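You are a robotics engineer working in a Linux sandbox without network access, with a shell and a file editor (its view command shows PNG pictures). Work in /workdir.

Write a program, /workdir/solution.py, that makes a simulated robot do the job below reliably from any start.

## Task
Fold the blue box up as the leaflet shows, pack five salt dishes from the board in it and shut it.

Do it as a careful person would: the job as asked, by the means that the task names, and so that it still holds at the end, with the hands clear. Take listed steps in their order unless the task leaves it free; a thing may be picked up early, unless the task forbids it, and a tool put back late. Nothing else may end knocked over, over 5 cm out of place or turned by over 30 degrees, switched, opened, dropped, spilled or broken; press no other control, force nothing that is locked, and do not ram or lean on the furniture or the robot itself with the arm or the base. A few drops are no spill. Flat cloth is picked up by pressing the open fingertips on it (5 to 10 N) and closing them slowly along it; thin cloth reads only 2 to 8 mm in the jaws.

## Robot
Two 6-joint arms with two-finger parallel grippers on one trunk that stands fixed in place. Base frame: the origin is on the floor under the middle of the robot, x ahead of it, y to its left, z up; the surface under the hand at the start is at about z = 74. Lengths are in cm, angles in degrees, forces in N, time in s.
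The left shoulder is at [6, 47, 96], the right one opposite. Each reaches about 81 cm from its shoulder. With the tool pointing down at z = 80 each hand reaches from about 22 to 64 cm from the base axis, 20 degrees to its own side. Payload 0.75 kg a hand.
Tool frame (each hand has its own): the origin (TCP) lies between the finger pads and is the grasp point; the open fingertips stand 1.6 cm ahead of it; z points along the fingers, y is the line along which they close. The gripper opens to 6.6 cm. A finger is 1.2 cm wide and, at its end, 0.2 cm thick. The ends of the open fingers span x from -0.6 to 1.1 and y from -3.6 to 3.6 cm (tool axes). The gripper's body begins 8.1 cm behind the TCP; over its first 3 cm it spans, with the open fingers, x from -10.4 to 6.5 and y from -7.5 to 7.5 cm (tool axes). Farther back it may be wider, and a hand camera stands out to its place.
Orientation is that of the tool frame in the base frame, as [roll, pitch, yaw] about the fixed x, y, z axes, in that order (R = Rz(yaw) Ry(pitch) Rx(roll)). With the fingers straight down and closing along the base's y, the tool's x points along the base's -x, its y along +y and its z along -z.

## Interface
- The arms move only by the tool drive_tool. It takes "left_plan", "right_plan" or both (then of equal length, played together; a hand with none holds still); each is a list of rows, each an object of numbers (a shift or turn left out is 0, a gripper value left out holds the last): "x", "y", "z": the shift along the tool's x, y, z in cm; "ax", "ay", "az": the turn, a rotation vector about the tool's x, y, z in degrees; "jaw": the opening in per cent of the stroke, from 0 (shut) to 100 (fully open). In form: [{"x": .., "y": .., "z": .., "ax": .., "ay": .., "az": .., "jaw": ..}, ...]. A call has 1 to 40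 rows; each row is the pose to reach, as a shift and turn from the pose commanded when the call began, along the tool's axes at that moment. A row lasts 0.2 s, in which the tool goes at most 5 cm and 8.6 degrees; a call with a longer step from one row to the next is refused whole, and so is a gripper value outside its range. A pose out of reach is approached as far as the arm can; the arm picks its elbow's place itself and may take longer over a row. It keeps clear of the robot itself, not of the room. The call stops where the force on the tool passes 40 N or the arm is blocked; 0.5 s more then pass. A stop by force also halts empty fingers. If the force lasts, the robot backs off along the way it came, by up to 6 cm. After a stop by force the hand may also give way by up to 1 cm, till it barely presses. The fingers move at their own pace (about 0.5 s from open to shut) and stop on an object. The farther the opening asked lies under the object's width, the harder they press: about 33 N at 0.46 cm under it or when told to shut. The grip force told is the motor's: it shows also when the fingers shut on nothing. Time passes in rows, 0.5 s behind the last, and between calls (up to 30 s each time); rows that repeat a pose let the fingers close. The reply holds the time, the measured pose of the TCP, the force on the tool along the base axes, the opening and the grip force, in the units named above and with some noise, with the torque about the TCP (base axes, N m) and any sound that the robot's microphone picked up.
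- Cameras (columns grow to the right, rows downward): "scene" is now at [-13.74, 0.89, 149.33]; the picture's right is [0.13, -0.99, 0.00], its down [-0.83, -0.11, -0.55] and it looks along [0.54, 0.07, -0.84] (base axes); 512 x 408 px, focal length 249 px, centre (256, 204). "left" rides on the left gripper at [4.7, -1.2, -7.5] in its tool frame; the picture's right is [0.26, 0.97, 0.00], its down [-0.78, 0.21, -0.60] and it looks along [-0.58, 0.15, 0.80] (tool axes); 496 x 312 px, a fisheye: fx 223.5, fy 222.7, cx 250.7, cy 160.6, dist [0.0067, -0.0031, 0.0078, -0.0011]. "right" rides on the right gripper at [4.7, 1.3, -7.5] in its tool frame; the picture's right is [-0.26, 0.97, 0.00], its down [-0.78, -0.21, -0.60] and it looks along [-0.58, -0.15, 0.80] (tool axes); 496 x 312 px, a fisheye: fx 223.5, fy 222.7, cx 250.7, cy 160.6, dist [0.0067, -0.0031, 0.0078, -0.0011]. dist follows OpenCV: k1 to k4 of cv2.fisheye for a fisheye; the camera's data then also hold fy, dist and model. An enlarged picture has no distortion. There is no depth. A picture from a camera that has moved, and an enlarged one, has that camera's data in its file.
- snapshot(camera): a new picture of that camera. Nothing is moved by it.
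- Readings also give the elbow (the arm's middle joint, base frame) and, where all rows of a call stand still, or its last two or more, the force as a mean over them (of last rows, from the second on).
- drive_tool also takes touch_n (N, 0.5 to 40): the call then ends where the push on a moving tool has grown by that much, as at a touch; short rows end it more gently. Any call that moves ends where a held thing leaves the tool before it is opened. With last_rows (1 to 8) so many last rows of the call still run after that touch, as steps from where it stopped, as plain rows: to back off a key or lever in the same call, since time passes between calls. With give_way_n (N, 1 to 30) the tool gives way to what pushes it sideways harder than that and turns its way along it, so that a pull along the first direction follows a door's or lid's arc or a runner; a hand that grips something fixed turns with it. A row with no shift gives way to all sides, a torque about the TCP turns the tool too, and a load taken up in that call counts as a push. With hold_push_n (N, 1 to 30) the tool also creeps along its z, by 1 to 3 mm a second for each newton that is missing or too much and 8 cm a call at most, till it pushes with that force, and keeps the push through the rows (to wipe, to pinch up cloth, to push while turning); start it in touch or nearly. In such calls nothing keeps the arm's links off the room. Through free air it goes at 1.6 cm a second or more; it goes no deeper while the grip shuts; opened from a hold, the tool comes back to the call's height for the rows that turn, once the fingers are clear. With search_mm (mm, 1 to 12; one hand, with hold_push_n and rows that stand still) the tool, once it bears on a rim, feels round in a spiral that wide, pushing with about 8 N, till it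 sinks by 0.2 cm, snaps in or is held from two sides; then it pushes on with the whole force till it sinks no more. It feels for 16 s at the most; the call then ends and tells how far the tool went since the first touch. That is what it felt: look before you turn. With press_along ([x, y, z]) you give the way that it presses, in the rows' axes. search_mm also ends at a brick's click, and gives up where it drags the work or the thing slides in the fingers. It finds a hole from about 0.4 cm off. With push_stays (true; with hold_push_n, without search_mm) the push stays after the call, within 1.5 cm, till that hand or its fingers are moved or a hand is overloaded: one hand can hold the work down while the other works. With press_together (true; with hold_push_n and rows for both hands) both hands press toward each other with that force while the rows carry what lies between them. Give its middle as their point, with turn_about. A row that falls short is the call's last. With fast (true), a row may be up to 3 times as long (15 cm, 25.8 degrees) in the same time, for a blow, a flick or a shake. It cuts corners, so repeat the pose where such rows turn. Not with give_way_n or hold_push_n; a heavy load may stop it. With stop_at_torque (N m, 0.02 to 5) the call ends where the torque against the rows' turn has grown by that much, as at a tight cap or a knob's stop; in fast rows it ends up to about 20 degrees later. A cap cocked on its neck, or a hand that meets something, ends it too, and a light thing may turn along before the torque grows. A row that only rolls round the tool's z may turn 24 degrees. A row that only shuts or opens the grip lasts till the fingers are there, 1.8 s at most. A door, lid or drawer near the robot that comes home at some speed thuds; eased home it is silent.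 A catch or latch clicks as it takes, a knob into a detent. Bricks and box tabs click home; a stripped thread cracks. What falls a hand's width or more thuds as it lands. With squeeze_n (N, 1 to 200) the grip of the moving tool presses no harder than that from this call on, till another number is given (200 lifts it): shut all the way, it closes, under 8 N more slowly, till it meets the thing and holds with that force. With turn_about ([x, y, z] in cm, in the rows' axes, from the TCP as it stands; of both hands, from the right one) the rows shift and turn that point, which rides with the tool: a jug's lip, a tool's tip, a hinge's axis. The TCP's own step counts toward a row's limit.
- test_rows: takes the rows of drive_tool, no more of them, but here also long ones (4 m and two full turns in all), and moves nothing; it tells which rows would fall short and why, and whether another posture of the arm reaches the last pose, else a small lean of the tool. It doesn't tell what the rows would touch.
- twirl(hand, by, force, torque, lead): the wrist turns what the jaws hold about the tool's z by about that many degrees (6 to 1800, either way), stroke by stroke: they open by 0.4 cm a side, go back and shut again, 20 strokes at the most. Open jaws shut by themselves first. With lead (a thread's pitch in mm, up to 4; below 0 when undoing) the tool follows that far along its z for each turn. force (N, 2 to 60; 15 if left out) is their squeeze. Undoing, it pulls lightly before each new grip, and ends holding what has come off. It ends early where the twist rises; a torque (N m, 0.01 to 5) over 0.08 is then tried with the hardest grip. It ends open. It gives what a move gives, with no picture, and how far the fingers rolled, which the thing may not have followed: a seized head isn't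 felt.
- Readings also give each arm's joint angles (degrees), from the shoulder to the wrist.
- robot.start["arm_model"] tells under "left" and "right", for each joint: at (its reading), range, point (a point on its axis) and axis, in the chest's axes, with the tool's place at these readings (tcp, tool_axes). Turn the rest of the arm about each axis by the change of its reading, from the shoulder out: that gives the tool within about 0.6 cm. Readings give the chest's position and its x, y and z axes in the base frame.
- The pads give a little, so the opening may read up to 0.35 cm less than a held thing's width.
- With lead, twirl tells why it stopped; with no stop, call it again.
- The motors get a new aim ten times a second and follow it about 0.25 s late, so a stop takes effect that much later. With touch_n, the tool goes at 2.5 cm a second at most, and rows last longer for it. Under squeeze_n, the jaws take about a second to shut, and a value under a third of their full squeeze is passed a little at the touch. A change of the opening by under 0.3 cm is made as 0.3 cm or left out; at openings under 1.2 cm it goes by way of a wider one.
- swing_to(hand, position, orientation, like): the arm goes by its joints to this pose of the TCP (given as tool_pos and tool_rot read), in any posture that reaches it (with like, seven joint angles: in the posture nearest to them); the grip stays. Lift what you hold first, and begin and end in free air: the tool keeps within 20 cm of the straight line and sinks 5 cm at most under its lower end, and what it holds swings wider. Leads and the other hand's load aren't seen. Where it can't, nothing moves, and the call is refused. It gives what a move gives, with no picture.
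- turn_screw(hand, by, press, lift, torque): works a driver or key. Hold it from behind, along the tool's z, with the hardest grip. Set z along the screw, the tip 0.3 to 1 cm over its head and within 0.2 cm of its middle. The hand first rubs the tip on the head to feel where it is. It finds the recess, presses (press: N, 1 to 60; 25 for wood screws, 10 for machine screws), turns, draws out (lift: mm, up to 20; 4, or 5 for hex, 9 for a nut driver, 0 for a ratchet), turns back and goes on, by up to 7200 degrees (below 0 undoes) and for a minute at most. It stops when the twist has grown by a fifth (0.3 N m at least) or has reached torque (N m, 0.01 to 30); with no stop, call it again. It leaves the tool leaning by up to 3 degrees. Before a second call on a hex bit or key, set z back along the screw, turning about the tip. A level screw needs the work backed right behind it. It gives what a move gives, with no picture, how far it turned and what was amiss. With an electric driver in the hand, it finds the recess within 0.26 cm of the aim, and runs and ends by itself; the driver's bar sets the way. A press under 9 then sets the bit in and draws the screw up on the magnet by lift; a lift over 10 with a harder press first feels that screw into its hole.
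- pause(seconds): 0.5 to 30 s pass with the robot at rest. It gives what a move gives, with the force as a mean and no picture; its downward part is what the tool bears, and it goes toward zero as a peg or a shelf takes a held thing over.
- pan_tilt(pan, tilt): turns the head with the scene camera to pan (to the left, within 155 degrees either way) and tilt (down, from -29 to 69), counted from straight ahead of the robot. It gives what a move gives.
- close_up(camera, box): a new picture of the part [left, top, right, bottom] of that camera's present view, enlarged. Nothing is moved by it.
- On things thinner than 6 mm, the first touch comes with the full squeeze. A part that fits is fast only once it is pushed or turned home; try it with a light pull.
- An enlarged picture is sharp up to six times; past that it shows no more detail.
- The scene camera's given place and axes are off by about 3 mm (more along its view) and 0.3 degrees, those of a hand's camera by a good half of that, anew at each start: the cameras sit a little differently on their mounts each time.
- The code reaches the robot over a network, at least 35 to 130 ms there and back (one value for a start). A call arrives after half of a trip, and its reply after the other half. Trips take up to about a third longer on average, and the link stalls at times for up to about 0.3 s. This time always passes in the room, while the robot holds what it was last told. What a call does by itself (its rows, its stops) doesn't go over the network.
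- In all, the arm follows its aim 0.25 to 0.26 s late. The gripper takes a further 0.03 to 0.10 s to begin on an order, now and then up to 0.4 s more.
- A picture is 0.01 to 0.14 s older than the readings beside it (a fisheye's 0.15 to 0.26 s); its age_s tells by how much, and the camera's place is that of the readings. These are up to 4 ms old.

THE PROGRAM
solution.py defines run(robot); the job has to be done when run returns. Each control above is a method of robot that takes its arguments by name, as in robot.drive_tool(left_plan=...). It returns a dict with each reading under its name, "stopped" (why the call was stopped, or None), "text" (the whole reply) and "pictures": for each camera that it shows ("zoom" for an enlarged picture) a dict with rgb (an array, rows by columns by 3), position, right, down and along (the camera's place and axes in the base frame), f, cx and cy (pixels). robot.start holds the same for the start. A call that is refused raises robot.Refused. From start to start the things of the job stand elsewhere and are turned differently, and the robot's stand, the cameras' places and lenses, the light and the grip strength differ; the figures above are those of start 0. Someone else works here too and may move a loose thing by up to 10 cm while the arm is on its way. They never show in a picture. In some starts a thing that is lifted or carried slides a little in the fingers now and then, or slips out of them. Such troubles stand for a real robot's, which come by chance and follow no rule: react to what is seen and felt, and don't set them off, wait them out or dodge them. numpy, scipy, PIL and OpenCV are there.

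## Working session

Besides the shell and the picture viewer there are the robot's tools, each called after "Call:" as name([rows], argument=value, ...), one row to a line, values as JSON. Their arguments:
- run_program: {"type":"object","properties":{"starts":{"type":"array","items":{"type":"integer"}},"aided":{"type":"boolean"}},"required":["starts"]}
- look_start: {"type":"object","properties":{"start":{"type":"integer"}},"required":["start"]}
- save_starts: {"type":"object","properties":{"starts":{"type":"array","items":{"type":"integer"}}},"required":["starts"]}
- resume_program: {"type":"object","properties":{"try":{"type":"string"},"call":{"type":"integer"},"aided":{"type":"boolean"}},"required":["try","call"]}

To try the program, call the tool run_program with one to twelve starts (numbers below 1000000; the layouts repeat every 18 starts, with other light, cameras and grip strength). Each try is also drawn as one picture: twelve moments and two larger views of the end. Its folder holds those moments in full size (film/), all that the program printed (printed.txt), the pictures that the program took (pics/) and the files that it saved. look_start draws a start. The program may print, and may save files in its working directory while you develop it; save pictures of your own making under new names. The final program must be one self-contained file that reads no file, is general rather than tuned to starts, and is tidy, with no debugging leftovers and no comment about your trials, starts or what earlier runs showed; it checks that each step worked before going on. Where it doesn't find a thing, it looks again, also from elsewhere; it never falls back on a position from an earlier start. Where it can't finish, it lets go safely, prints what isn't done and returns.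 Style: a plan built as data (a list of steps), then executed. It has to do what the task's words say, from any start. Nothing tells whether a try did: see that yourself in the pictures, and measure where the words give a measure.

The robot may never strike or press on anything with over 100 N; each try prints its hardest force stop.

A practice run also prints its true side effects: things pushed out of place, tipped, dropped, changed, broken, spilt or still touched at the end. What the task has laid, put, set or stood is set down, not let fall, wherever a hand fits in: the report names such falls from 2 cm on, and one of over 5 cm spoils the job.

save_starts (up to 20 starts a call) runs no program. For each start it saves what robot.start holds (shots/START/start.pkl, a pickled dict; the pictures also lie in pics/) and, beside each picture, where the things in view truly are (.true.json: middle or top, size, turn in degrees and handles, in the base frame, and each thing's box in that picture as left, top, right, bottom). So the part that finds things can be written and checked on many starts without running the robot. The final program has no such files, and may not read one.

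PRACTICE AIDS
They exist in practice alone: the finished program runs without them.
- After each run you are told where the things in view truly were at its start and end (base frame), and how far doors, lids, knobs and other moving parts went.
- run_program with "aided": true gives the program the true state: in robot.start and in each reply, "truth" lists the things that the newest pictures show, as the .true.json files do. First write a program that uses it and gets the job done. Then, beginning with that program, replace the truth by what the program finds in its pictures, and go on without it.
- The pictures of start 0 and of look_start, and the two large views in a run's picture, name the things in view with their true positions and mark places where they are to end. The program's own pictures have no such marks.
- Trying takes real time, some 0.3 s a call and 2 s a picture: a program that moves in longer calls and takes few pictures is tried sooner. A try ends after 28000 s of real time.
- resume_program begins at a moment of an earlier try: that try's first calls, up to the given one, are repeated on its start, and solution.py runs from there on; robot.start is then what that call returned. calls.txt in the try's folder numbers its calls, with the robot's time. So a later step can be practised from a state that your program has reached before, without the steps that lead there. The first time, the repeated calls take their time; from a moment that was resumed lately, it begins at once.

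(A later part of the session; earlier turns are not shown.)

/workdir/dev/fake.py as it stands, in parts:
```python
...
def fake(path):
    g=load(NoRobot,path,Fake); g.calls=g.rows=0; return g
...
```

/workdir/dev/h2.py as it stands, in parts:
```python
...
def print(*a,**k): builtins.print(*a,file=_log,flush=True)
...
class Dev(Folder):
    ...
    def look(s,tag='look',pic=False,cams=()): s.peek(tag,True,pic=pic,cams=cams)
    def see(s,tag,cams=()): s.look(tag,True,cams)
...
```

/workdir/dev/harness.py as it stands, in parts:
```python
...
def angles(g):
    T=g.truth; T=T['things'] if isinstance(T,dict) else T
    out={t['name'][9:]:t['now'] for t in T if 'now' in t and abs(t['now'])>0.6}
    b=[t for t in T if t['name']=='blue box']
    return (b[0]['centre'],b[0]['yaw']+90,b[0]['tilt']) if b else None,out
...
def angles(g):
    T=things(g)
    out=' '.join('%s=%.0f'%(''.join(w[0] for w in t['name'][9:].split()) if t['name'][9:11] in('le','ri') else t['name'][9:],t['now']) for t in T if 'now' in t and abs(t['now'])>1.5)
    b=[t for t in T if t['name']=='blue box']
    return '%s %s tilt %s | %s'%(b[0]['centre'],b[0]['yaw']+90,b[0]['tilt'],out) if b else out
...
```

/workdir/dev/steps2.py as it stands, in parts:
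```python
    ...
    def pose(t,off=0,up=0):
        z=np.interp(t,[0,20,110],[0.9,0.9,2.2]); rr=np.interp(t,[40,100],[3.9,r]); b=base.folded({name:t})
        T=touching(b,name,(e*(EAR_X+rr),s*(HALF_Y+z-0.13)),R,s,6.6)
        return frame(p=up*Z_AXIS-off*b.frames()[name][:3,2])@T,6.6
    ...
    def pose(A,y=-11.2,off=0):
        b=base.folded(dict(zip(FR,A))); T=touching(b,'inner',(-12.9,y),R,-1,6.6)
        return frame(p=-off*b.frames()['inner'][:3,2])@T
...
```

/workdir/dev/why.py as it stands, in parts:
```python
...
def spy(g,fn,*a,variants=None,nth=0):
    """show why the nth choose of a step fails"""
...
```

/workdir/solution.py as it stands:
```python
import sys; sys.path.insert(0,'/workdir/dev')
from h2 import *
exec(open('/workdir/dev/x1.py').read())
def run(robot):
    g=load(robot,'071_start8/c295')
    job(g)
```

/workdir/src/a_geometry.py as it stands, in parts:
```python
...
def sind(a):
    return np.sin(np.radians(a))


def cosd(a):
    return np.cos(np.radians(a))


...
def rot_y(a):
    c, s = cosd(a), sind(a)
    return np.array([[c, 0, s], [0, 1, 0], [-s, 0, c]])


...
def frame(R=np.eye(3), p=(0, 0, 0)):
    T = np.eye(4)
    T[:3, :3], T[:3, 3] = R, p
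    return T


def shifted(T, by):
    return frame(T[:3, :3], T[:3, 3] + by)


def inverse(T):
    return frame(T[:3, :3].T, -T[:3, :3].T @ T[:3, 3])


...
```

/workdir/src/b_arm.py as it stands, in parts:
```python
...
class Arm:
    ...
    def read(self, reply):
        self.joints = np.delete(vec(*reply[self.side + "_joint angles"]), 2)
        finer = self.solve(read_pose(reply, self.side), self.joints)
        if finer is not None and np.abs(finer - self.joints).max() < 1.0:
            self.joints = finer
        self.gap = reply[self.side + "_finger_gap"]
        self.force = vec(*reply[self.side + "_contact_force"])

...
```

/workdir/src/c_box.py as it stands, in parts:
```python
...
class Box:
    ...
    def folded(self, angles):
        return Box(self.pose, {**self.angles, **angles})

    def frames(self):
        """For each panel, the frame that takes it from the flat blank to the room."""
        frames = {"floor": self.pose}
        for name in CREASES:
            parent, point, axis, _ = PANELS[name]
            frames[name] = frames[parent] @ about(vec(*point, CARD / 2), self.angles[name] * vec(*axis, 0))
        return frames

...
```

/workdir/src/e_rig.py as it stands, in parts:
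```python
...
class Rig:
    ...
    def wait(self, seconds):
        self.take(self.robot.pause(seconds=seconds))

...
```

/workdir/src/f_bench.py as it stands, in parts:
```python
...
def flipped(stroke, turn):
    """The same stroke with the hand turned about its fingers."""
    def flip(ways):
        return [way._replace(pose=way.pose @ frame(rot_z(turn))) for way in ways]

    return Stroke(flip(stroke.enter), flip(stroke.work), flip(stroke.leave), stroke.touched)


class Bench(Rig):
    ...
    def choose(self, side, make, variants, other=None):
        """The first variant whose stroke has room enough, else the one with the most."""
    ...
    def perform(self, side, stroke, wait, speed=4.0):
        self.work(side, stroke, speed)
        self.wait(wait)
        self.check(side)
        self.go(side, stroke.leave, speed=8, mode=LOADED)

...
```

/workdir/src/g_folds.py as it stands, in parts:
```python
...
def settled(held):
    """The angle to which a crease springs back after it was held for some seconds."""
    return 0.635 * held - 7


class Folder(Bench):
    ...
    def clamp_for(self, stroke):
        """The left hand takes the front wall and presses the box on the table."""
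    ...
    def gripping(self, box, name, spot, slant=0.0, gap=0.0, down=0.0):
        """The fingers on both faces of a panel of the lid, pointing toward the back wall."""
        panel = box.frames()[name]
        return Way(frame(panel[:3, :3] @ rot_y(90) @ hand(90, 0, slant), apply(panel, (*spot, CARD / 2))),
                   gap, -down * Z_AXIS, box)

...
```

```bash
cd /workdir; cat dev/h2.py dev/fake.py dev/why.py dev/sheet.py dev/lib.py; cat /tmp/t.py
```

```text
exec(open('/workdir/dev/lib.py').read())
import builtins,os
_log=open('log.txt','w')
def print(*a,**k): builtins.print(*a,file=_log,flush=True)
class Counted:
    def __init__(s,robot,n=0): s.r=robot;s.n=n;s.start=robot.start;s.Refused=robot.Refused
    def __getattr__(s,k):
        f=getattr(s.r,k)
        def call(**kw):
            s.n+=1; r=f(**kw)
            extra=[l for l in r['text'].split('\n') if k in('drive_tool','pause') and not l.startswith(("time_s","left_","right_","chest","head","left joints","right joints","stops so far","stopped in"))]
            if extra or r['stopped']: print('NOTE',s.n,(r['stopped'] or '')[:90],extra)
            return r
        return call
TN={'front wall':'front','wall top':'top','inner wall':'inner','back wall':'back','left lid wing':'left wing','right lid wing':'right wing','lid flap':'tuck'}
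def short(n): return ''.join(w[0] for w in n.split()) if ' ' in n else n
def things(r):
    T=r['truth']; return T['things'] if isinstance(T,dict) else T
_k=[0]
class Dev(Folder):
    cams=('scene',); mag=3.5; focus=(2,0,2)
    def note(s,*w): print('  ',*[('%.1f %s'%(x[0],[v if isinstance(v,str) else np.round(v,1).tolist() if not (isinstance(v,tuple) and isinstance(v[0],str)) else v for v in x[1]]) if isinstance(x,tuple) else x) for x in w])
    def save(s,name=None):
        d={k:v for k,v in s.__dict__.items() if k not in ('robot','every','every_out','watch','focus','mag','extra') and not callable(v)}; pickle.dump((d,s.robot.n),open((name or 'c%d'%s.robot.n)+'.pkl','wb'))
    def zoom(s,P,mag):
        v=s.scene; u=v.project(np.array(P,float)); w,h=256/mag,204/mag; u=np.clip(u,(w,h),(512-w,408-h))
        r=s.robot.close_up(camera='scene',box=[int(u[0]-w),int(u[1]-h),int(u[0]+w),int(u[1]+h)]); p=r['pictures']['zoom']
        return View(p,camera_frame(p)@nudge(s.scene_error)),r
    def peek(s,tag='',update=False,side=None,cams=(),pic=True):
        v,r=s.zoom(s.box.at(*s.focus),s.mag); T={t['name']:t for t in things(r)}
        for c in cams:
            r=s.robot.snapshot(camera=c); T.update({t['name']:t for t in things(r)})
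        if pic:
            _k[0]+=1; im=v.rgb[:,:,::-1].copy(); cv2.putText(im,'[%d] %s'%(s.robot.n,tag),(5,20),0,0.6,(0,0,255),2); cv2.imwrite('p%02d.png'%_k[0],im)
        A={TN.get(n[9:],n[9:]):t['now'] for n,t in T.items() if 'now' in t}; b=T.get('blue box')
        txt='[%d] %s %s | %s'%(s.robot.n,tag,'%s %d tilt %d'%(b['centre'][:2],b['yaw']+90,b['tilt']) if b else '',' '.join('%s=%.0f'%(short(n),A[n]) for n in CREASES if n in A and abs(A[n])>1.5 and abs(A[n]-s.shown.get(n,0))>1.5))
        s.shown.update(A)
        if side: a=s.arms[side]; txt+=' tip %s F %s gap %.2f'%(apply(inverse(s.box.pose),a.tip()[:3,3]),a.force.round(),a.gap)
        print(txt)
        if update:
            s.box=s.box.folded(A); P=[];Q=[]
            for n,t in T.items():
                loc={'':(0,0),'left side':(0,HALF_Y),'right side':(0,-HALF_Y),'front':(-HALF_X,0),'back':(HALF_X,0)}.get(TN.get(n[9:],n[9:])) if n.startswith('blue box') else None
                if loc is not None: P.append(loc); Q.append((t.get('pivot') or t['centre'])[:2])
            if len(P)>=3:
                P=np.array(P,float);Q=np.array(Q);a=P-P.mean(0);b=Q-Q.mean(0)
                R=rot_z(np.degrees(np.arctan2((a[:,0]*b[:,1]-a[:,1]*b[:,0]).sum(),(a*b).sum()))); p=Q.mean(0)-R[:2,:2]@P.mean(0)
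                if not hasattr(s,'fudge'): s.fudge=s.box.pose[:2,3]-p
                s.box.pose=frame(R,(*(p+s.fudge),s.table))
        s.save()
    def look(s,tag='look',pic=False,cams=()): s.peek(tag,True,pic=pic,cams=cams)
    def see(s,tag,cams=()): s.look(tag,True,cams)
    every=0; watch=FLAP
    def check(s,side): s.peek('held',side=side)
    pics=True
    def work(g,side,stroke,speed=4.0):
        if not g.every: return super().work(side,stroke,speed)
        g.travel(side,stroke.enter[0]); g.go(side,stroke.enter[1:],settle=1)
        for k in range(0,len(stroke.work),g.every):
            w=stroke.work[k:k+g.every]; g.go(side,w,speed=speed,mode=LOADED); g.peek('%s'%np.round([w[-1].box.angles[n] for n in g.watch]),side=side,cams=g.extra)
    every_out=0; extra=()
def true_things(start,easel):
    t=truth_of(start); P=[]
    for d in t['dishes']: P+=[(d[0]+2.05*cosd(a),d[1]+2.05*sind(a),z) for a in range(0,360,24) for z in (76.4,77.6)]
    if 'board' in t: P+=list(apply(frame(rot_z(t['board']['yaw']),t['board']['centre']),block(-8,8,-12.5,12.5,0.59,0.6,1.0)))
    a,b=np.array(easel,float); n=unit(vec((b-a)[1],-(b-a)[0])); n*=np.sign(n[0])
    P+=[(*(p+n*0.25*h),74+h) for p in np.linspace(a,b,24) for h in np.arange(0,40,1.5)]
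    return np.array(P)
def load(robot,path,cls=None):
    g=(cls or Dev).__new__(cls or Dev)
    o,n=pickle.load(open('/workdir/runs/'+path+'.pkl','rb'))
    g.__dict__.update(o); g.robot=Counted(robot,n); g.shown={}
    return g
def hand_pic(g,side,P,mag=3,tag=''):
    """close-up from a hand camera toward a box point"""
    a=g.arms[side]; p=g.robot.start['pictures'][side] if side in g.robot.start['pictures'] else pickle.load(open('/workdir/shots/8/start.pkl','rb'))['pictures'][side]
    u=View(p,a.eye(a.joints)).project(g.box.at(*P)); w,h=248/mag,156/mag; u=np.clip(u,(w,h),(496-w,312-h))
    r=g.robot.close_up(camera=side,box=[int(u[0]-w),int(u[1]-h),int(u[0]+w),int(u[1]+h)])
    _k[0]+=1; im=r['pictures']['zoom']['rgb'][:,:,::-1].copy(); im=np.clip(im*1.6,0,255).astype(np.uint8); cv2.putText(im,'[%d] %s'%(g.robot.n,tag),(5,20),0,0.6,(0,0,255),2); cv2.imwrite('p%02d.png'%_k[0],im)
"""runs steps against a perfect robot with no physics, to try the planning"""
import sys,os; sys.path.insert(0,'/workdir/dev'); os.chdir('/tmp')
import h2
from h2 import *
h2._log=sys.stdout
class Fake(Dev):
    def drive(s,side,track,mode):
        a=s.arms[side]; path,gaps,forces=zip(*track); aims=a.aims(path,forces); rows,_=plan_rows(a,aims,gaps); assert len(rows)<=40
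        a.command,a.opening,a.push,a.joints,a.gap=a.tool(aims[-1]),gaps[-1],forces[-1],path[-1],gaps[-1]; s.calls+=1; s.rows+=len(rows); return len(track)
    def wait(s,t): pass
    def peek(s,*a,**k): pass
class NoRobot: start=None; Refused=None
def fake(path):
    g=load(NoRobot,path,Fake); g.calls=g.rows=0; return g
exec(open('/workdir/dev/why.py').read())
def why(g,side,ways,other=None,touched=()):
    arm=g.arms[side]
    for k,way in enumerate(ways):
        q=arm.joints_for(way.pose)
        if q is None: print(k,'no IK'); continue
        limbs, points = arm.limbs(q), apply(way.pose, hand_points(way.gap))
        d=dict(ease=1.5*arm.ease(q),plate=np.maximum(points[:, 0] - PLATE_EDGE, points[:, 2] - PLATE_TOP).min() - 0.7,table=points[-len(BODY):, 2].min() - g.table)
        d['things']=np.min(hand_distance(way.pose, way.gap, g.things))
        if other is not None:
            d['other']=np.min(hand_distance(way.pose, way.gap, other[0])); d['olimb']=np.min(hand_distance(way.pose, way.gap, other[1])) - LINK_RADIUS
        if way.box is not None:
            card, meant = way.box.points(touched); fingers, body = hand_distance(way.pose, way.gap, card)
            d['body']=body.min(); d['fing']=fingers[~meant].min()+(1.0 if touched else 0)
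        bad={k:round(float(v),1) for k,v in d.items() if v<1}
        if bad: print(k,q.round(),bad)
class Spy(Exception): pass
def spy(g,fn,*a,variants=None,nth=0):
    """show why the nth choose of a step fails"""
    real=g.choose; n=[0]
    def choose(side,make,vs,other=None):
        if n[0]<nth: n[0]+=1; return real(side,make,vs,other)
        vs=list(vs)
        for v in (variants or vs[:1]):
            s=make(*v); print('variant',v); why(g,side,all_ways(s),other,s.touched)
        raise Spy
    g.choose=choose
    try: fn(*a)
    except Spy: pass
    del g.choose
exec(open('/workdir/dev/lib.py').read())
import glob
run=sorted(glob.glob('/workdir/runs/*'))[-1] if len(sys.argv)<2 or sys.argv[1]=='-' else '/workdir/runs/'+sys.argv[1]
f=sorted(glob.glob(run+'/p[0-9]*.png'))
if len(sys.argv)>2: f=[f[int(i)-1] for i in sys.argv[2].split(',')]
if not f: cv2.imwrite('/workdir/v/a.png',np.zeros((8,8,3),np.uint8))
if f: cv2.imwrite('/workdir/v/a.png',sheet([cv2.imread(x) for x in f],4 if len(f)>6 else 3,0.75 if len(f)>6 else 0.9))
print(run); print(open(run+'/log.txt').read()[-6000:])
import glob as _g
for _f in sorted(_g.glob('/workdir/src/[a-y]_*.py')): exec(compile(open(_f).read(),_f,'exec'))
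import pickle, json, sys, time
np.set_printoptions(suppress=True,precision=2,linewidth=200)
def sheet(ims,cols,scale=1.0):
    h=max(i.shape[0] for i in ims); w=max(i.shape[1] for i in ims)
    rows=(len(ims)+cols-1)//cols
    o=np.zeros((rows*h,cols*w,3),np.uint8)
    for k,i in enumerate(ims):
        o[k//cols*h:k//cols*h+i.shape[0],k%cols*w:k%cols*w+i.shape[1]]=i
    if scale!=1: o=cv2.resize(o,None,fx=scale,fy=scale,interpolation=cv2.INTER_AREA if scale<1 else cv2.INTER_CUBIC)
    return o
def truth_of(s):
    th={'dishes':[]}
    for c in ['scene','left','right']:
        for t in json.load(open(f'/workdir/shots/{s}/pics/000_{c}.true.json'))['things']:
            if t['name']=='salt dish':
                if t['centre'] not in th['dishes']: th['dishes'].append(t['centre'])
            else: th[t['name']]=t
    return th
def start_of(s): return pickle.load(open(f'/workdir/shots/{s}/start.pkl','rb'))
exec(open('/workdir/dev/fake.py').read()); exec(open('/workdir/dev/x1.py').read()); g=fake('071_start8/c295'); job(g); print(g.calls,g.rows)
```

Call:
resume_program(try="071_start8", call=295, aided=true)

```text
start 8: the program ran to its end; ended at 663 s after 38 calls; force stops 0; side effects: none; picture: runs/072_start8/film.png
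truly, at the start (base frame, cm): blue box middle [35.4, -13.8, 74.1], turned -86.0 degrees; salt dish middle [46.4, 22.6, 76.4], turned -100.0 degrees; blue box inside top [35.6, -13.8, 74.3], turned -86.0 degrees; salt dish middle [33.2, 17.3, 76.4], turned -100.0 degrees; salt dish middle [38.5, 24.0, 76.4], turned -100.0 degrees; salt dish middle [41.1, 15.8, 76.4], turned -100.0 degrees; salt dish middle [30.6, 25.5, 76.4], turned -100.0 degrees; board middle [37.8, 20.3, 74.6], turned -100.0 degrees; blue box left side middle [34.2, 1.3, 74.1], turned to 0.0 degrees (shut 90.0, open 0.0); blue box left back ear middle [42.3, 1.9, 74.1], turned to 0.0 degrees (shut 90.0, open 0.0); blue box left front ear middle [26.0, 0.6, 74.1], turned to 0.0 degrees (shut 90.0, open 0.0); blue box back wall middle [43.5, -13.1, 74.1], turned to -0.0 degrees (shut 90.0, open 0.0); blue box front wall middle [27.3, -14.4, 74.1], turned to -0.0 degrees (shut 90.0, open 0.0); blue box wall top middle [25.0, -14.6, 74.1], turned to -0.0 degrees (shut 90.0, open 0.0); blue box inner wall middle [22.8, -14.8, 74.1], turned to 0.0 degrees (shut 90.0, open 0.0); blue box left lid wing middle [50.3, 1.6, 74.1], turned to 0.0 degrees (shut 90.0, open 0.0)
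truly, at the end (base frame, cm): blue box middle [35.2, -16.4, 74.1], turned -89.0 degrees; salt dish middle [46.4, 22.6, 76.4], turned -100.0 degrees; blue box inside top [35.4, -16.4, 74.3], turned -89.0 degrees; salt dish middle [33.2, 17.3, 76.4], turned -100.0 degrees; salt dish middle [38.5, 24.0, 76.4], turned -100.0 degrees; salt dish middle [41.1, 15.8, 76.4], turned -100.0 degrees; salt dish middle [30.6, 25.5, 76.4], turned -100.0 degrees; blue box lid flap middle [46.8, -16.2, 89.2], turned to -1.5 degrees (shut 90.0, open 0.0); blue box lid middle [45.4, -16.2, 82.2], turned to 40.2 degrees (shut 90.0, open 0.0); blue box right lid wing middle [45.7, -30.3, 82.5], turned to 1.4 degrees (shut 90.0, open 0.0); board middle [37.8, 20.3, 74.6], turned -100.0 degrees; blue box right back ear middle [41.3, -27.2, 76.1], turned to 89.9 degrees (shut 90.0, open 0.0); blue box back wall middle [42.9, -16.2, 75.4], turned to 39.4 degrees (shut 90.0, open 0.0); blue box right side middle [35.5, -29.5, 76.1], turned to 90.5 degrees (shut 90.0, open 0.0); blue box left lid wing middle [45.2, -2.1, 82.5], turned to 1.1 degrees (shut 90.0, open 0.0); blue box wall top middle [29.4, -16.5, 78.1], turned to 81.0 degrees (shut 90.0, open 0.0)
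truly, parts that move: blue box left side turns from 90 (shut) to 0 (open) degrees: 0 at the start, 0 to 90.5 on the way, 90.5 at the end; blue box left back ear turns from 90 (shut) to 0 (open) degrees: 0 at the start, 0 to 89 on the way, 87 at the end; blue box left front ear turns from 90 (shut) to 0 (open) degrees: 0 at the start, 0 to 0 on the way, 0 at the end; blue box back wall turns from 90 (shut) to 0 (open) degrees: -0 at the start, -0 to 83 on the way, 39.4 at the end; blue box front wall turns from 90 (shut) to 0 (open) degrees: -0 at the start, -0 to 90.6 on the way, 89.3 at the end; blue box wall top turns from 90 (shut) to 0 (open) degrees: -0 at the start, -0 to 81.6 on the way, 81 at the end; blue box inner wall turns from 90 (shut) to 0 (open) degrees: 0 at the start, 0 to 99.4 on the way, 97.8 at the end; blue box left lid wing turns from 90 (shut) to 0 (open) degrees: 0 at the start, 0 to 1.1 on the way, 1.1 at the end
```

```bash
cd /workdir; python3 dev/sheet.py
```

```text
/workdir/runs/072_start8
   right under_wing 0.8 [17.5, 50, 0, 24]
   left clamp 1.5 [3, 25, 0]
[301] look [35.4, -15.9] 2 tilt 0 | front=90 top=82 inner=99 back=17 ls=90 lbe=85 rs=90 rbe=90
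[307] held [35.1, -15.8] 1 tilt 4 | back=83 lbe=89 rw=7 tip [  4.96 -12.37  13.81] F [11. -1. -7.] gap 6.57
[310] raised [35.1, -15.7] 1 tilt 0 | back=42 lbe=86
[313] look [35.6, -16.0] 1 tilt 0 | back=40
   right bend 1.5 [58, -6, 0, 0]
NOTE 317 stopped in row 7 (right hand): the held thing left the tool; the commanded pose is now the []
[320] [62.  0.] [33.9, -16.0] 1 tilt 0 | back=53 lid=3 tuck=3 tip [13.33 -6.26 11.64] F [-5. -4.  3.] gap 2.23
[322] [90.  0.] [34.2, -16.0] 1 tilt 0 | back=75 lid=10 tip [ 6.81 -6.12 14.36] F [15.  7.  7.] gap 0.29
[324] [90. 26.] [34.8, -15.7] 1 tilt 0 | back=54 lid=65 tuck=2 tip [ 2.58 -5.95 12.49] F [ 8. 10.  0.] gap 0.23
[326] [90. 52.] [36.3, -15.8] 2 tilt 0 | back=72 lid=74 tip [-0.61 -6.17  9.69] F [2. 3. 8.] gap 0.23
[328] [90. 58.] [36.8, -15.7] 2 tilt 1 | back=78 tip [-1.15 -6.12  9.11] F [2. 4. 7.] gap 0.23
[330] held [36.8, -15.7] 2 tilt 1 |  tip [-1.23 -6.16  9.02] F [1. 2. 6.] gap 0.23
[333] creased [35.2, -16.4] 1 tilt 0 | back=39 lid=40
```

View /workdir/v/a.png

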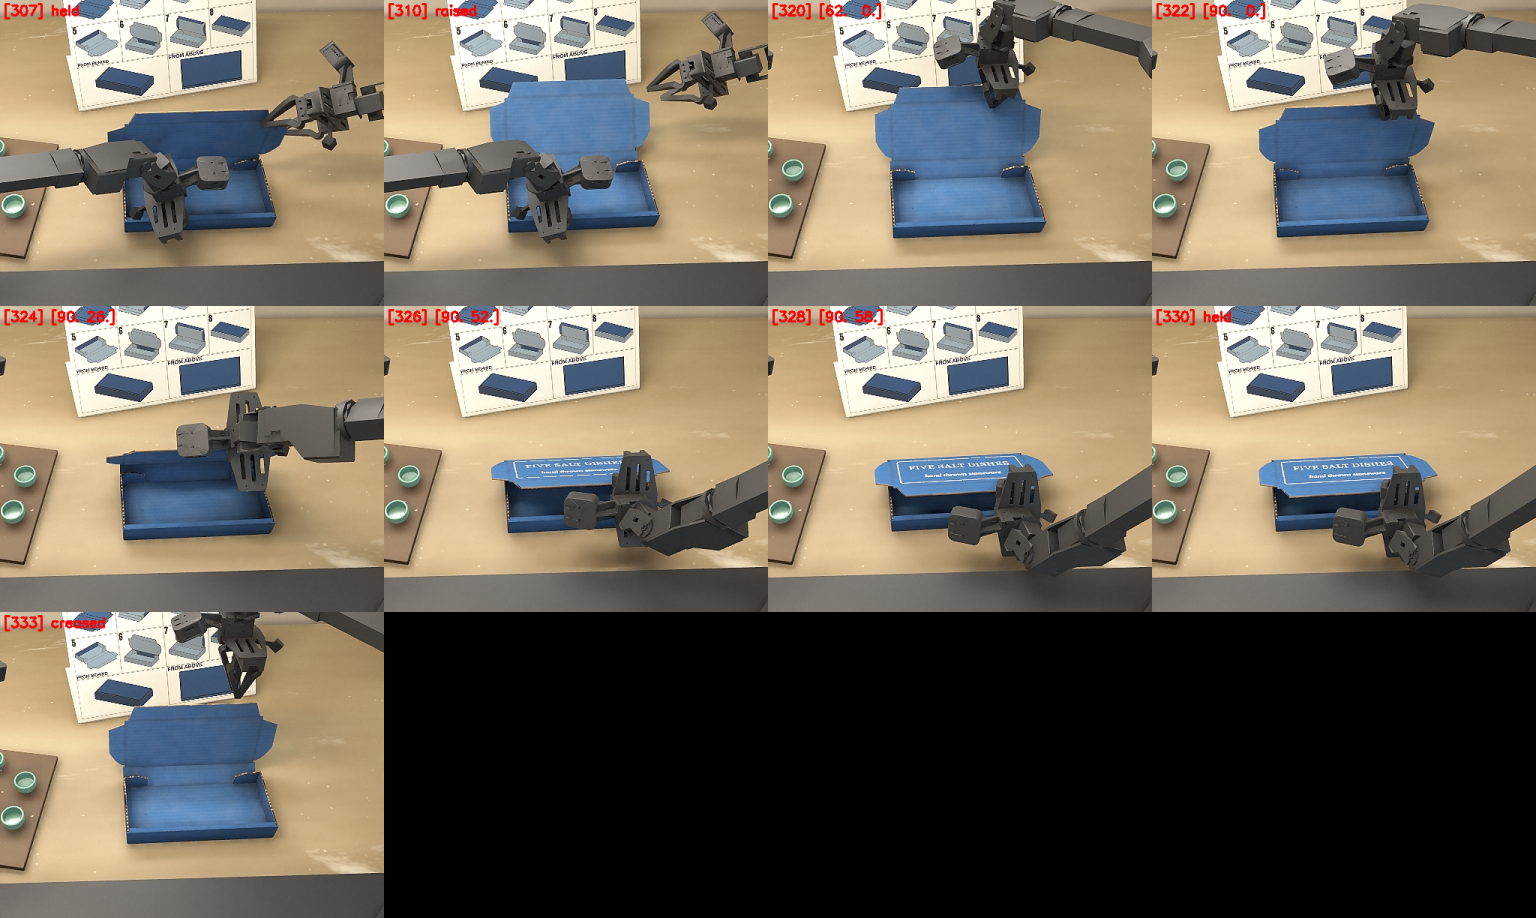

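View /workdir/v/leaf.png

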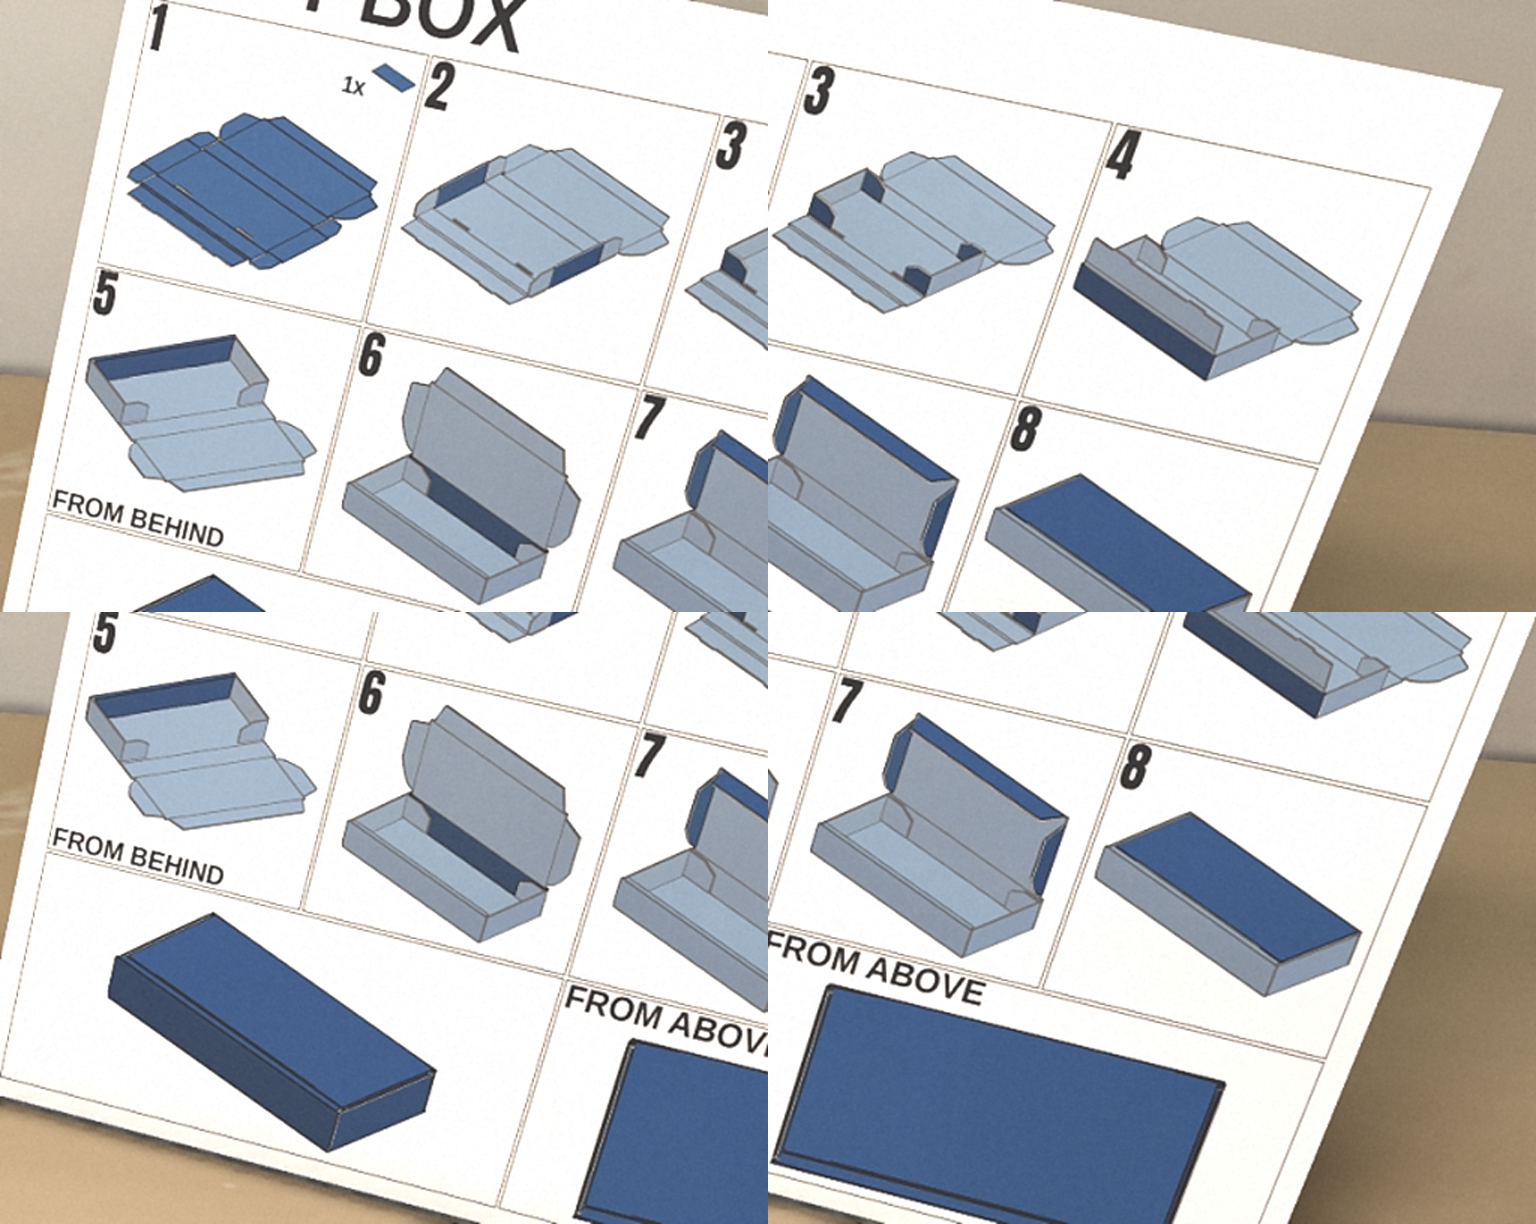

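```bash
cd /workdir; cat >> src/g_folds.py <<'EOF'

    def fold_wing(self, side):
        """Pinch a wing of the lid from above and swing it in by the wrist."""
        s, name = SIGN[side], side + " wing"

        def swing(peak, turn, lean):
            start, back = self.box.angles[name], self.box.angles["back"]

            def way(angle, gap=0.0):
                share = np.interp(angle - start, (0, 40), (0, 1))
                box = self.box.folded({name: angle, "back": back + 10 * share * (gap == 0)})
                way = self.gripping(box, name, (18.6, s * 14.8), 0, gap)
                return way._replace(pose=way.pose @ frame(rot_y(lean * (1 - share))))

            def over(way, by):
                return way._replace(pose=shifted(way.pose, by * way.box.frames()["lid"][:3, 0]))

            around, done = way(start, 3.0), way(settled(peak), 2.0)
            return flipped(Stroke([over(around, 7.5), over(around, 2.5), around],
                                  [way(start)] * 3 + [way(t) for t in np.r_[start + 6:peak:7, peak]],
                                  [way(t) for t in np.linspace(peak, settled(peak), 7)[1:]] + [done, over(done, 7.5)],
                                  (name,)), turn)

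        variant = self.choose("right", swing, product((135, 125, 115), (0, 180), (0, 10)))
        self.clamp_for(swing(*variant))
        self.look()
        self.perform("right", swing(*variant), 5)

    def squeeze_wing(self, side, peak=160):
        """One finger behind the lid, the other sweeps the wing inward and presses it toward the lid."""
        s, name = SIGN[side], side + " wing"

        def squeeze(lean, turn):
            start, length = self.box.angles[name], WING_END - LID_Y

            def way(y, before, behind, angle, up=0.0):
                way = self.gripping(self.box.folded({name: angle}), "lid", (17.8 + up, s * y), 0, before + behind + CARD)
                return way._replace(pose=way.pose @ frame(rot_y(lean), (0, (behind - before) / 2, 0)))

            outside, tight = LID_Y + max(0.0, 2.4 * cosd(start) / sind(start)) + 1.8, length * sind(peak) + CARD / 2
            return flipped(Stroke([way(outside, 2.1, 0.8, start, 8), way(outside, 2.1, 0.8, start)],
                                  [way(13.4, 2.1, 0.6, 90), way(12.0, 2.1, 0.1, 125), way(10.2, 2.1, 0, 135),
                                   way(10.2, tight, 0, peak)],
                                  [way(10.2, 3.8, 0.5, 95), way(10.2, 3.8, 0.5, 95, 8)], (name, "lid", "tuck")), turn)

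        variant = self.choose("right", squeeze, product((0, 12), (0, 180)))
        self.clamp_for(squeeze(*variant))
        self.look()
        self.perform("right", squeeze(*variant), 7, speed=3)
EOF
cat > dev/x1.py <<'EOF'
def job(g):
    g.focus=(7,-9,9); g.mag=5; g.watch=('right wing',); g.every=6
    g.fold_wing('right'); g.box=g.box.folded({'right wing':75}); g.see('swung',('right',)); g.every=1
    g.squeeze_wing('right'); g.see('squeezed',('right',))
EOF
sed -i 's#071_start8/c295#072_start8/c333#' solution.py /tmp/t.py; cat >> /tmp/t.py <<'EOF'

EOF
python3 /tmp/t.py; python3 - <<'EOF'
exec(open('/workdir/dev/fake.py').read()); g=fake('072_start8/c333')
w=g.gripping(g.box,'lid',(18,0)); print((inverse(g.box.pose)@w.pose).round(2)); print((inverse(g.box.pose)@w.pose@frame(rot_y(10))).round(2))
EOF
```

```text
   right swing 0.1 [115, 0, 0]
   left clamp 1.5 [3, 25, 0]
   right squeeze 1.5 [0, 0]
17 140
[[-0.   -0.98 -0.18 10.62]
 [-1.    0.   -0.    0.  ]
 [ 0.    0.18 -0.98 10.42]
 [ 0.    0.    0.    1.  ]]
[[ 0.03 -0.98 -0.18 10.62]
 [-0.98  0.   -0.17  0.  ]
 [ 0.17  0.18 -0.97 10.42]
 [ 0.    0.    0.    1.  ]]
```

```bash
cd /workdir; python3 - <<'EOF'
s=open('src/g_folds.py').read()
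s=s.replace("frame(rot_y(lean * (1 - share)))","frame(rot_y(-lean * (1 - share)))").replace("frame(rot_y(lean), (0, (behind - before) / 2, 0))","frame(rot_y(-lean), (0, (before - behind) / 2, 0))")
open('src/g_folds.py','w').write(s)
EOF
python3 - <<'EOF'
exec(open('/workdir/dev/fake.py').read()); g=fake('072_start8/c333')
spy(g,g.fold_wing,'right',variants=[(135,0,0),(115,180,0)])
EOF
```

```text
variant (135, 0, 0)
16 [ 25.  18. 103.   2.  60.  15.] {'fing': 0.9}
17 [ 25.  18. 103.   2.  60.  23.] {'fing': 0.7}
18 [ 25.  18. 102.   2.  60.  30.] {'fing': 0.5}
19 [ 26.  18. 102.   2.  61.  37.] {'fing': 0.3}
20 [ 26.  19. 102.   2.  61.  44.] {'fing': 0.2}
21 [ 26.  19. 101.   2.  61.  52.] {'fing': 0.1}
22 [ 26.  19. 101.   2.  61.  59.] {'fing': 0.1}
23 [ 26.  19. 100.   2.  61.  66.] {'fing': 0.1}
24 [ 27.  20. 100.   2.  61.  73.] {'fing': 0.2}
25 [ 27.  20. 100.   2.  61.  75.] {'fing': 0.3}
26 [ 26.  19. 100.   2.  61.  65.] {'fing': 0.1}
27 [ 26.  19. 101.   2.  61.  56.] {'fing': 0.1}
28 [ 26.  19. 102.   2.  61.  46.] {'fing': 0.2}
29 [ 26.  18. 102.   2.  61.  36.] {'fing': 0.4}
30 [ 25.  18. 103.   2.  60.  26.] {'fing': 0.6}
31 [ 25.  18. 103.   2.  60.  17.] {'fing': 0.9}
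32 [22. 27. 89.  6. 74. 12.] {'fing': 0.9}
variant (115, 180, 0)
13 [ 24.  17. 104.   2.  60. 173.] {'ease': -0.4}
14 [ 24.  17. 104.   2.  60. 181.] {'ease': -3.2}
15 [  25.   17.  104.    2.   60. -172.] {'ease': -0.0}
20 [  26.   18.  103.    2.   60. -135.] {'fing': 0.8}
21 [  27.   18.  102.    2.   61. -128.] {'fing': 0.7}
22 [  27.   18.  102.    2.   61. -125.] {'fing': 0.7}
23 [  26.   18.  103.    2.   60. -134.] {'fing': 0.8}
28 [  24.   17.  104.    2.   60. -177.] {'ease': -1.7}
29 [ 21.  26.  90.   5.  74. 179.] {'ease': -2.6}
30 [ 21.  24.  80.   5.  87. 179.] {'ease': -2.8}
```

```bash
cd /workdir; python3 - <<'EOF'
s=open('src/g_folds.py').read()
s=s.replace("def swing(peak, turn, lean):","def swing(peak, turn, first, last):")
s=s.replace("frame(rot_y(-lean * (1 - share)))","frame(rot_y(s * (first + share * (last - first))))")
s=s.replace("product((135, 125, 115), (0, 180), (0, 10))","product((150, 140, 130, 120), (0, 180), (25, 10, -5), (25,))")
s=s.replace("way = self.gripping(box, name, (18.6, s * 14.8), 0, gap)","way = self.gripping(box, name, (18.6, s * 14.6), 0, gap)")
open('src/g_folds.py','w').write(s)
EOF
python3 - <<'EOF'
exec(open('/workdir/dev/fake.py').read()); g=fake('072_start8/c333')
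spy(g,g.fold_wing,'right',variants=[(150,0,25,25),(150,0,35,35)])
EOF
python3 /tmp/t.py
```

```text
variant (150, 0, 25, 25)
24 [ 39.  18. 107. -29.  56. 103.] {'fing': 0.9}
25 [ 39.  20. 103. -27.  60. 108.] {'body': 0.9, 'fing': 0.6}
26 [ 39.  22. 100. -26.  64. 113.] {'body': 0.9, 'fing': 0.3}
27 [ 39.  23.  99. -26.  66. 115.] {'fing': 0.2}
28 [ 39.  20. 104. -28.  60. 108.] {'body': 1.0, 'fing': 0.7}
variant (150, 0, 35, 35)
13 [ 20.   4. 132.  43.  13. -49.] {'ease': 0.8}
14 [ 23.   4. 133.  16.  10. -14.] {'ease': -0.1}
15 [ 26.   4. 133. -22.  10.  32.] {'ease': 0.1}
24 [ 44.  20. 108. -41.  59. 115.] {'body': 0.8}
25 [ 44.  22. 104. -38.  64. 119.] {'body': 0.2}
26 [ 43.  25. 100. -36.  69. 122.] {'body': 0.0, 'fing': 0.8}
27 [ 43.  26.  98. -35.  70. 123.] {'body': 0.1, 'fing': 0.7}
28 [ 44.  22. 105. -38.  63. 118.] {'body': 0.2}
   right swing 1.1 [130, 0, 25, 25]
   left clamp 1.5 [3, 25, 0]
   right squeeze 1.5 [0, 0]
17 147
```

Call:
resume_program(try="072_start8", call=333, aided=true)

```text
start 8: the program ran to its end; ended at 718 s after 37 calls; force stops 0; side effects: gift box front is still touched; gift box inner is still touched; picture: runs/073_start8/film.png
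truly, at the start (base frame, cm): blue box middle [35.4, -13.8, 74.1], turned -86.0 degrees; salt dish middle [46.4, 22.6, 76.4], turned -100.0 degrees; blue box inside top [35.6, -13.8, 74.3], turned -86.0 degrees; salt dish middle [33.2, 17.3, 76.4], turned -100.0 degrees; salt dish middle [38.5, 24.0, 76.4], turned -100.0 degrees; salt dish middle [41.1, 15.8, 76.4], turned -100.0 degrees; salt dish middle [30.6, 25.5, 76.4], turned -100.0 degrees; board middle [37.8, 20.3, 74.6], turned -100.0 degrees; blue box left side middle [34.2, 1.3, 74.1], turned to 0.0 degrees (shut 90.0, open 0.0); blue box left back ear middle [42.3, 1.9, 74.1], turned to 0.0 degrees (shut 90.0, open 0.0); blue box left front ear middle [26.0, 0.6, 74.1], turned to 0.0 degrees (shut 90.0, open 0.0); blue box back wall middle [43.5, -13.1, 74.1], turned to -0.0 degrees (shut 90.0, open 0.0); blue box front wall middle [27.3, -14.4, 74.1], turned to -0.0 degrees (shut 90.0, open 0.0); blue box wall top middle [25.0, -14.6, 74.1], turned to -0.0 degrees (shut 90.0, open 0.0); blue box inner wall middle [22.8, -14.8, 74.1], turned to 0.0 degrees (shut 90.0, open 0.0); blue box left lid wing middle [50.3, 1.6, 74.1], turned to 0.0 degrees (shut 90.0, open 0.0)
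truly, at the end (base frame, cm): blue box middle [34.9, -15.2, 74.1], turned -88.0 degrees; salt dish middle [46.4, 22.6, 76.4], turned -100.0 degrees; blue box inside top [35.1, -15.2, 74.3], turned -88.0 degrees; salt dish middle [33.2, 17.3, 76.4], turned -100.0 degrees; salt dish middle [38.5, 24.0, 76.4], turned -100.0 degrees; salt dish middle [41.1, 15.8, 76.4], turned -100.0 degrees; salt dish middle [30.6, 25.5, 76.4], turned -100.0 degrees; blue box inner wall middle [29.4, -15.4, 76.2], turned to 98.8 degrees (shut 90.0, open 0.0); blue box front wall middle [28.7, -15.5, 76.1], turned to 89.5 degrees (shut 90.0, open 0.0); blue box wall top middle [29.1, -15.5, 78.1], turned to 81.8 degrees (shut 90.0, open 0.0); blue box left side middle [34.4, -2.1, 76.1], turned to 90.4 degrees (shut 90.0, open 0.0); blue box right lid wing middle [43.6, -28.0, 82.9], turned to 74.6 degrees (shut 90.0, open 0.0); blue box lid flap middle [45.2, -14.8, 89.7], turned to -1.1 degrees (shut 90.0, open 0.0); blue box back wall middle [42.5, -14.9, 75.5], turned to 44.9 degrees (shut 90.0, open 0.0); blue box left back ear middle [40.4, -4.1, 76.1], turned to 86.3 degrees (shut 90.0, open 0.0); blue box lid middle [44.4, -14.9, 82.5], turned to 39.0 degrees (shut 90.0, open 0.0)
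truly, parts that move: blue box left side turns from 90 (shut) to 0 (open) degrees: 0 at the start, 0 to 90.5 on the way, 90.4 at the end; blue box left back ear turns from 90 (shut) to 0 (open) degrees: 0 at the start, 0 to 89 on the way, 86.3 at the end; blue box left front ear turns from 90 (shut) to 0 (open) degrees: 0 at the start, 0 to 0 on the way, 0 at the end; blue box back wall turns from 90 (shut) to 0 (open) degrees: -0 at the start, -0 to 83 on the way, 44.9 at the end; blue box front wall turns from 90 (shut) to 0 (open) degrees: -0 at the start, -0 to 90.6 on the way, 89.5 at the end; blue box wall top turns from 90 (shut) to 0 (open) degrees: -0 at the start, -0 to 81.8 on the way, 81.8 at the end; blue box inner wall turns from 90 (shut) to 0 (open) degrees: 0 at the start, 0 to 99.1 on the way, 98.8 at the end; blue box left lid wing turns from 90 (shut) to 0 (open) degrees: 0 at the start, 0 to 1.1 on the way, 1.1 at the end
```

```bash
cd /workdir; python3 dev/sheet.py
```

```text
/workdir/runs/073_start8
   right swing 1.1 [130, 0, 25, 25]
   left clamp 1.5 [3, 25, 0]
[338] look [34.9, -15.8] 1 tilt 0 | front=90 top=82 inner=99 back=39 lid=40 ls=90 lbe=86 rfe=90
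[342] [21.] [34.8, -15.7] 1 tilt 0 | back=43 rbe=90 rw=20 tip [  9.15 -14.43  11.24] F [16.  1. -4.] gap 0.21
[344] [63.] [34.8, -15.7] 1 tilt 0 | back=48 rs=90 rw=61 tip [  6.94 -13.58  11.49] F [12.  5. -5.] gap 0.21
[346] [105.] [34.8, -15.7] 1 tilt 1 | rw=104 tip [  6.91 -12.13  11.77] F [-12. -10.  -1.] gap 0.21
[348] [130.] [34.8, -15.7] 1 tilt 1 | rw=128 tip [  7.39 -11.32  11.74] F [-12.  -9.  -1.] gap 0.21
[350] held [34.8, -15.6] 1 tilt 1 |  tip [  7.41 -11.28  11.77] F [-8. -7. -0.] gap 0.21
[353] swung [34.8, -15.6] 1 tilt 0 | back=44 rw=75
   right squeeze 1.5 [0, 0]
[354] look [34.8, -15.6] 1 tilt 0 | 
[359] [90] [34.8, -15.6] 1 tilt 0 | back=43 rw=91 tip [  9.06 -13.69  10.69] F [-16.  -9.   1.] gap 2.88
[361] [125] [35.0, -15.3] 3 tilt 0 | rw=99 tip [  9.14 -12.73  10.7 ] F [-15. -12.   2.] gap 2.58
[363] [135] [35.4, -14.7] 7 tilt 0 | lid=47 rw=104 tip [  9.32 -11.41  10.77] F [-14. -15.   2.] gap 2.35
[365] [160] [35.5, -14.6] 8 tilt 0 | lid=50 rw=110 tip [  9.59 -11.19  10.66] F [-15. -14.   2.] gap 1.72
[367] held [35.5, -14.5] 8 tilt 0 |  tip [  9.68 -11.09  10.69] F [ -8. -10.   3.] gap 1.70
[370] squeezed [34.9, -15.2] 2 tilt 0 | back=45 lid=39 rw=75
```

View /workdir/v/a.png

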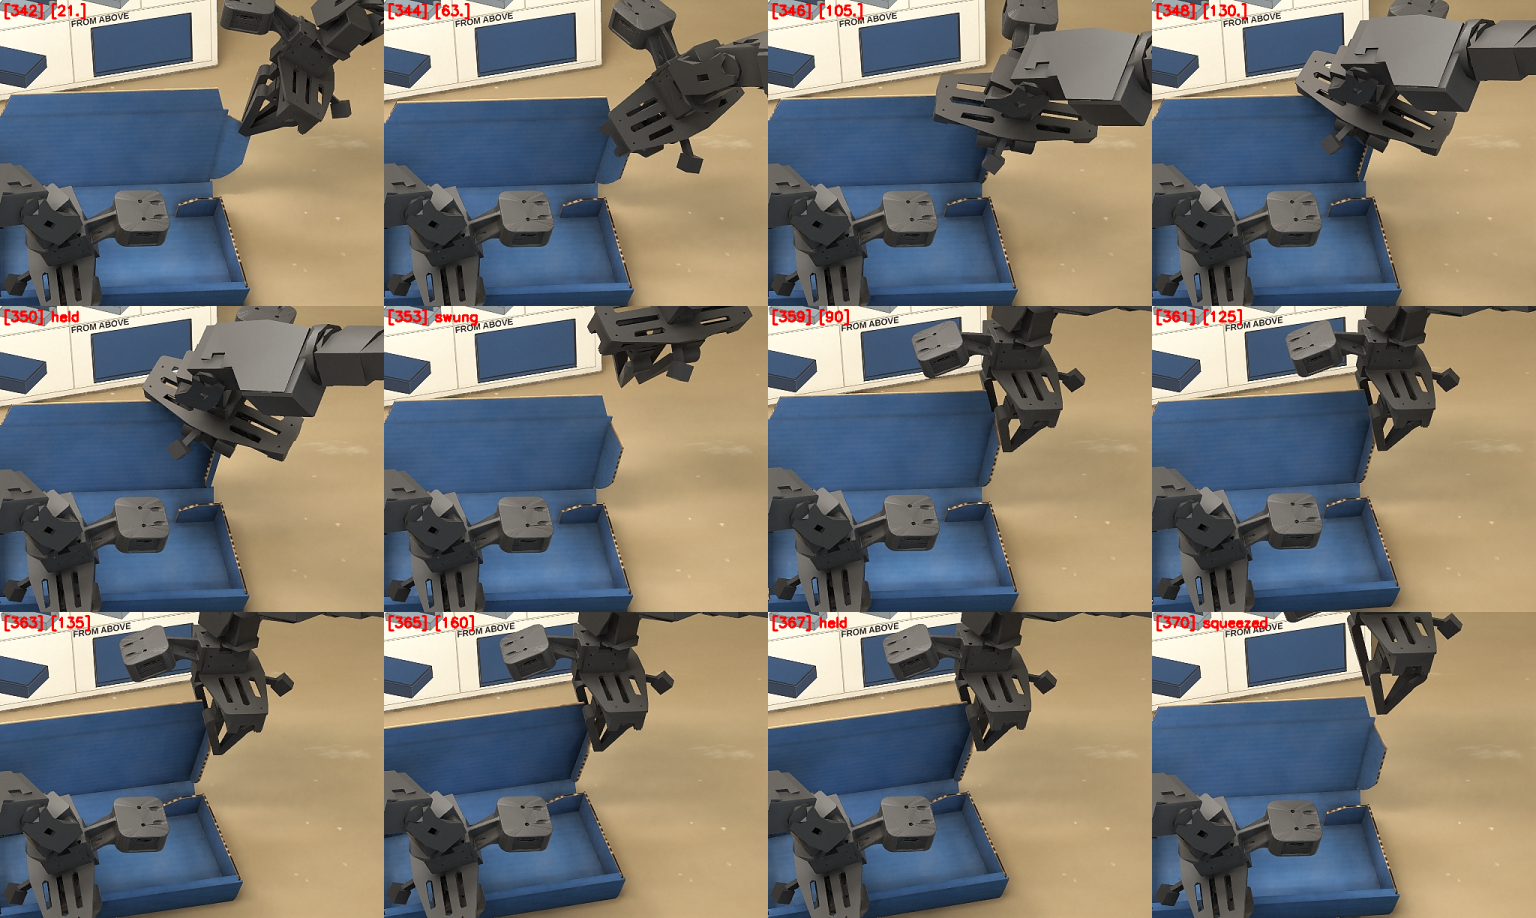

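```bash
cd /workdir; python3 - <<'EOF'
s=open('src/g_folds.py').read()
i=s.index("    def squeeze_wing")
s=s[:i].rstrip()+"\n"
s=s.replace("product((150, 140, 130, 120), (0, 180), (25, 10, -5), (25,))","product((160,), (0, 180), (28, 10, -5), (28,))")
s=s.replace("""                                  (name,)), turn)

        variant = self.choose("right", swing""","""                                  (name, "tuck", "lid")), turn)

        variant = self.choose("right", swing""")
s=s.replace('self.perform("right", swing(*variant), 5)','self.perform("right", swing(*variant), 8)')
open('src/g_folds.py','w').write(s)
EOF
cat > dev/x1.py <<'EOF'
def job(g):
    g.focus=(7,-9,9); g.mag=5; g.watch=('right wing',); g.every=22
    g.fold_wing('right'); g.box=g.box.folded({'right wing':92}); g.see('swung',('right',)); g.wait(20); g.see('later',('right',))
EOF
sed -i 's#072_start8/c333#073_start8/c338#' solution.py /tmp/t.py; python3 /tmp/t.py
```

```text
   right swing 0.5 [160, 0, 28, 28]
6 86
```

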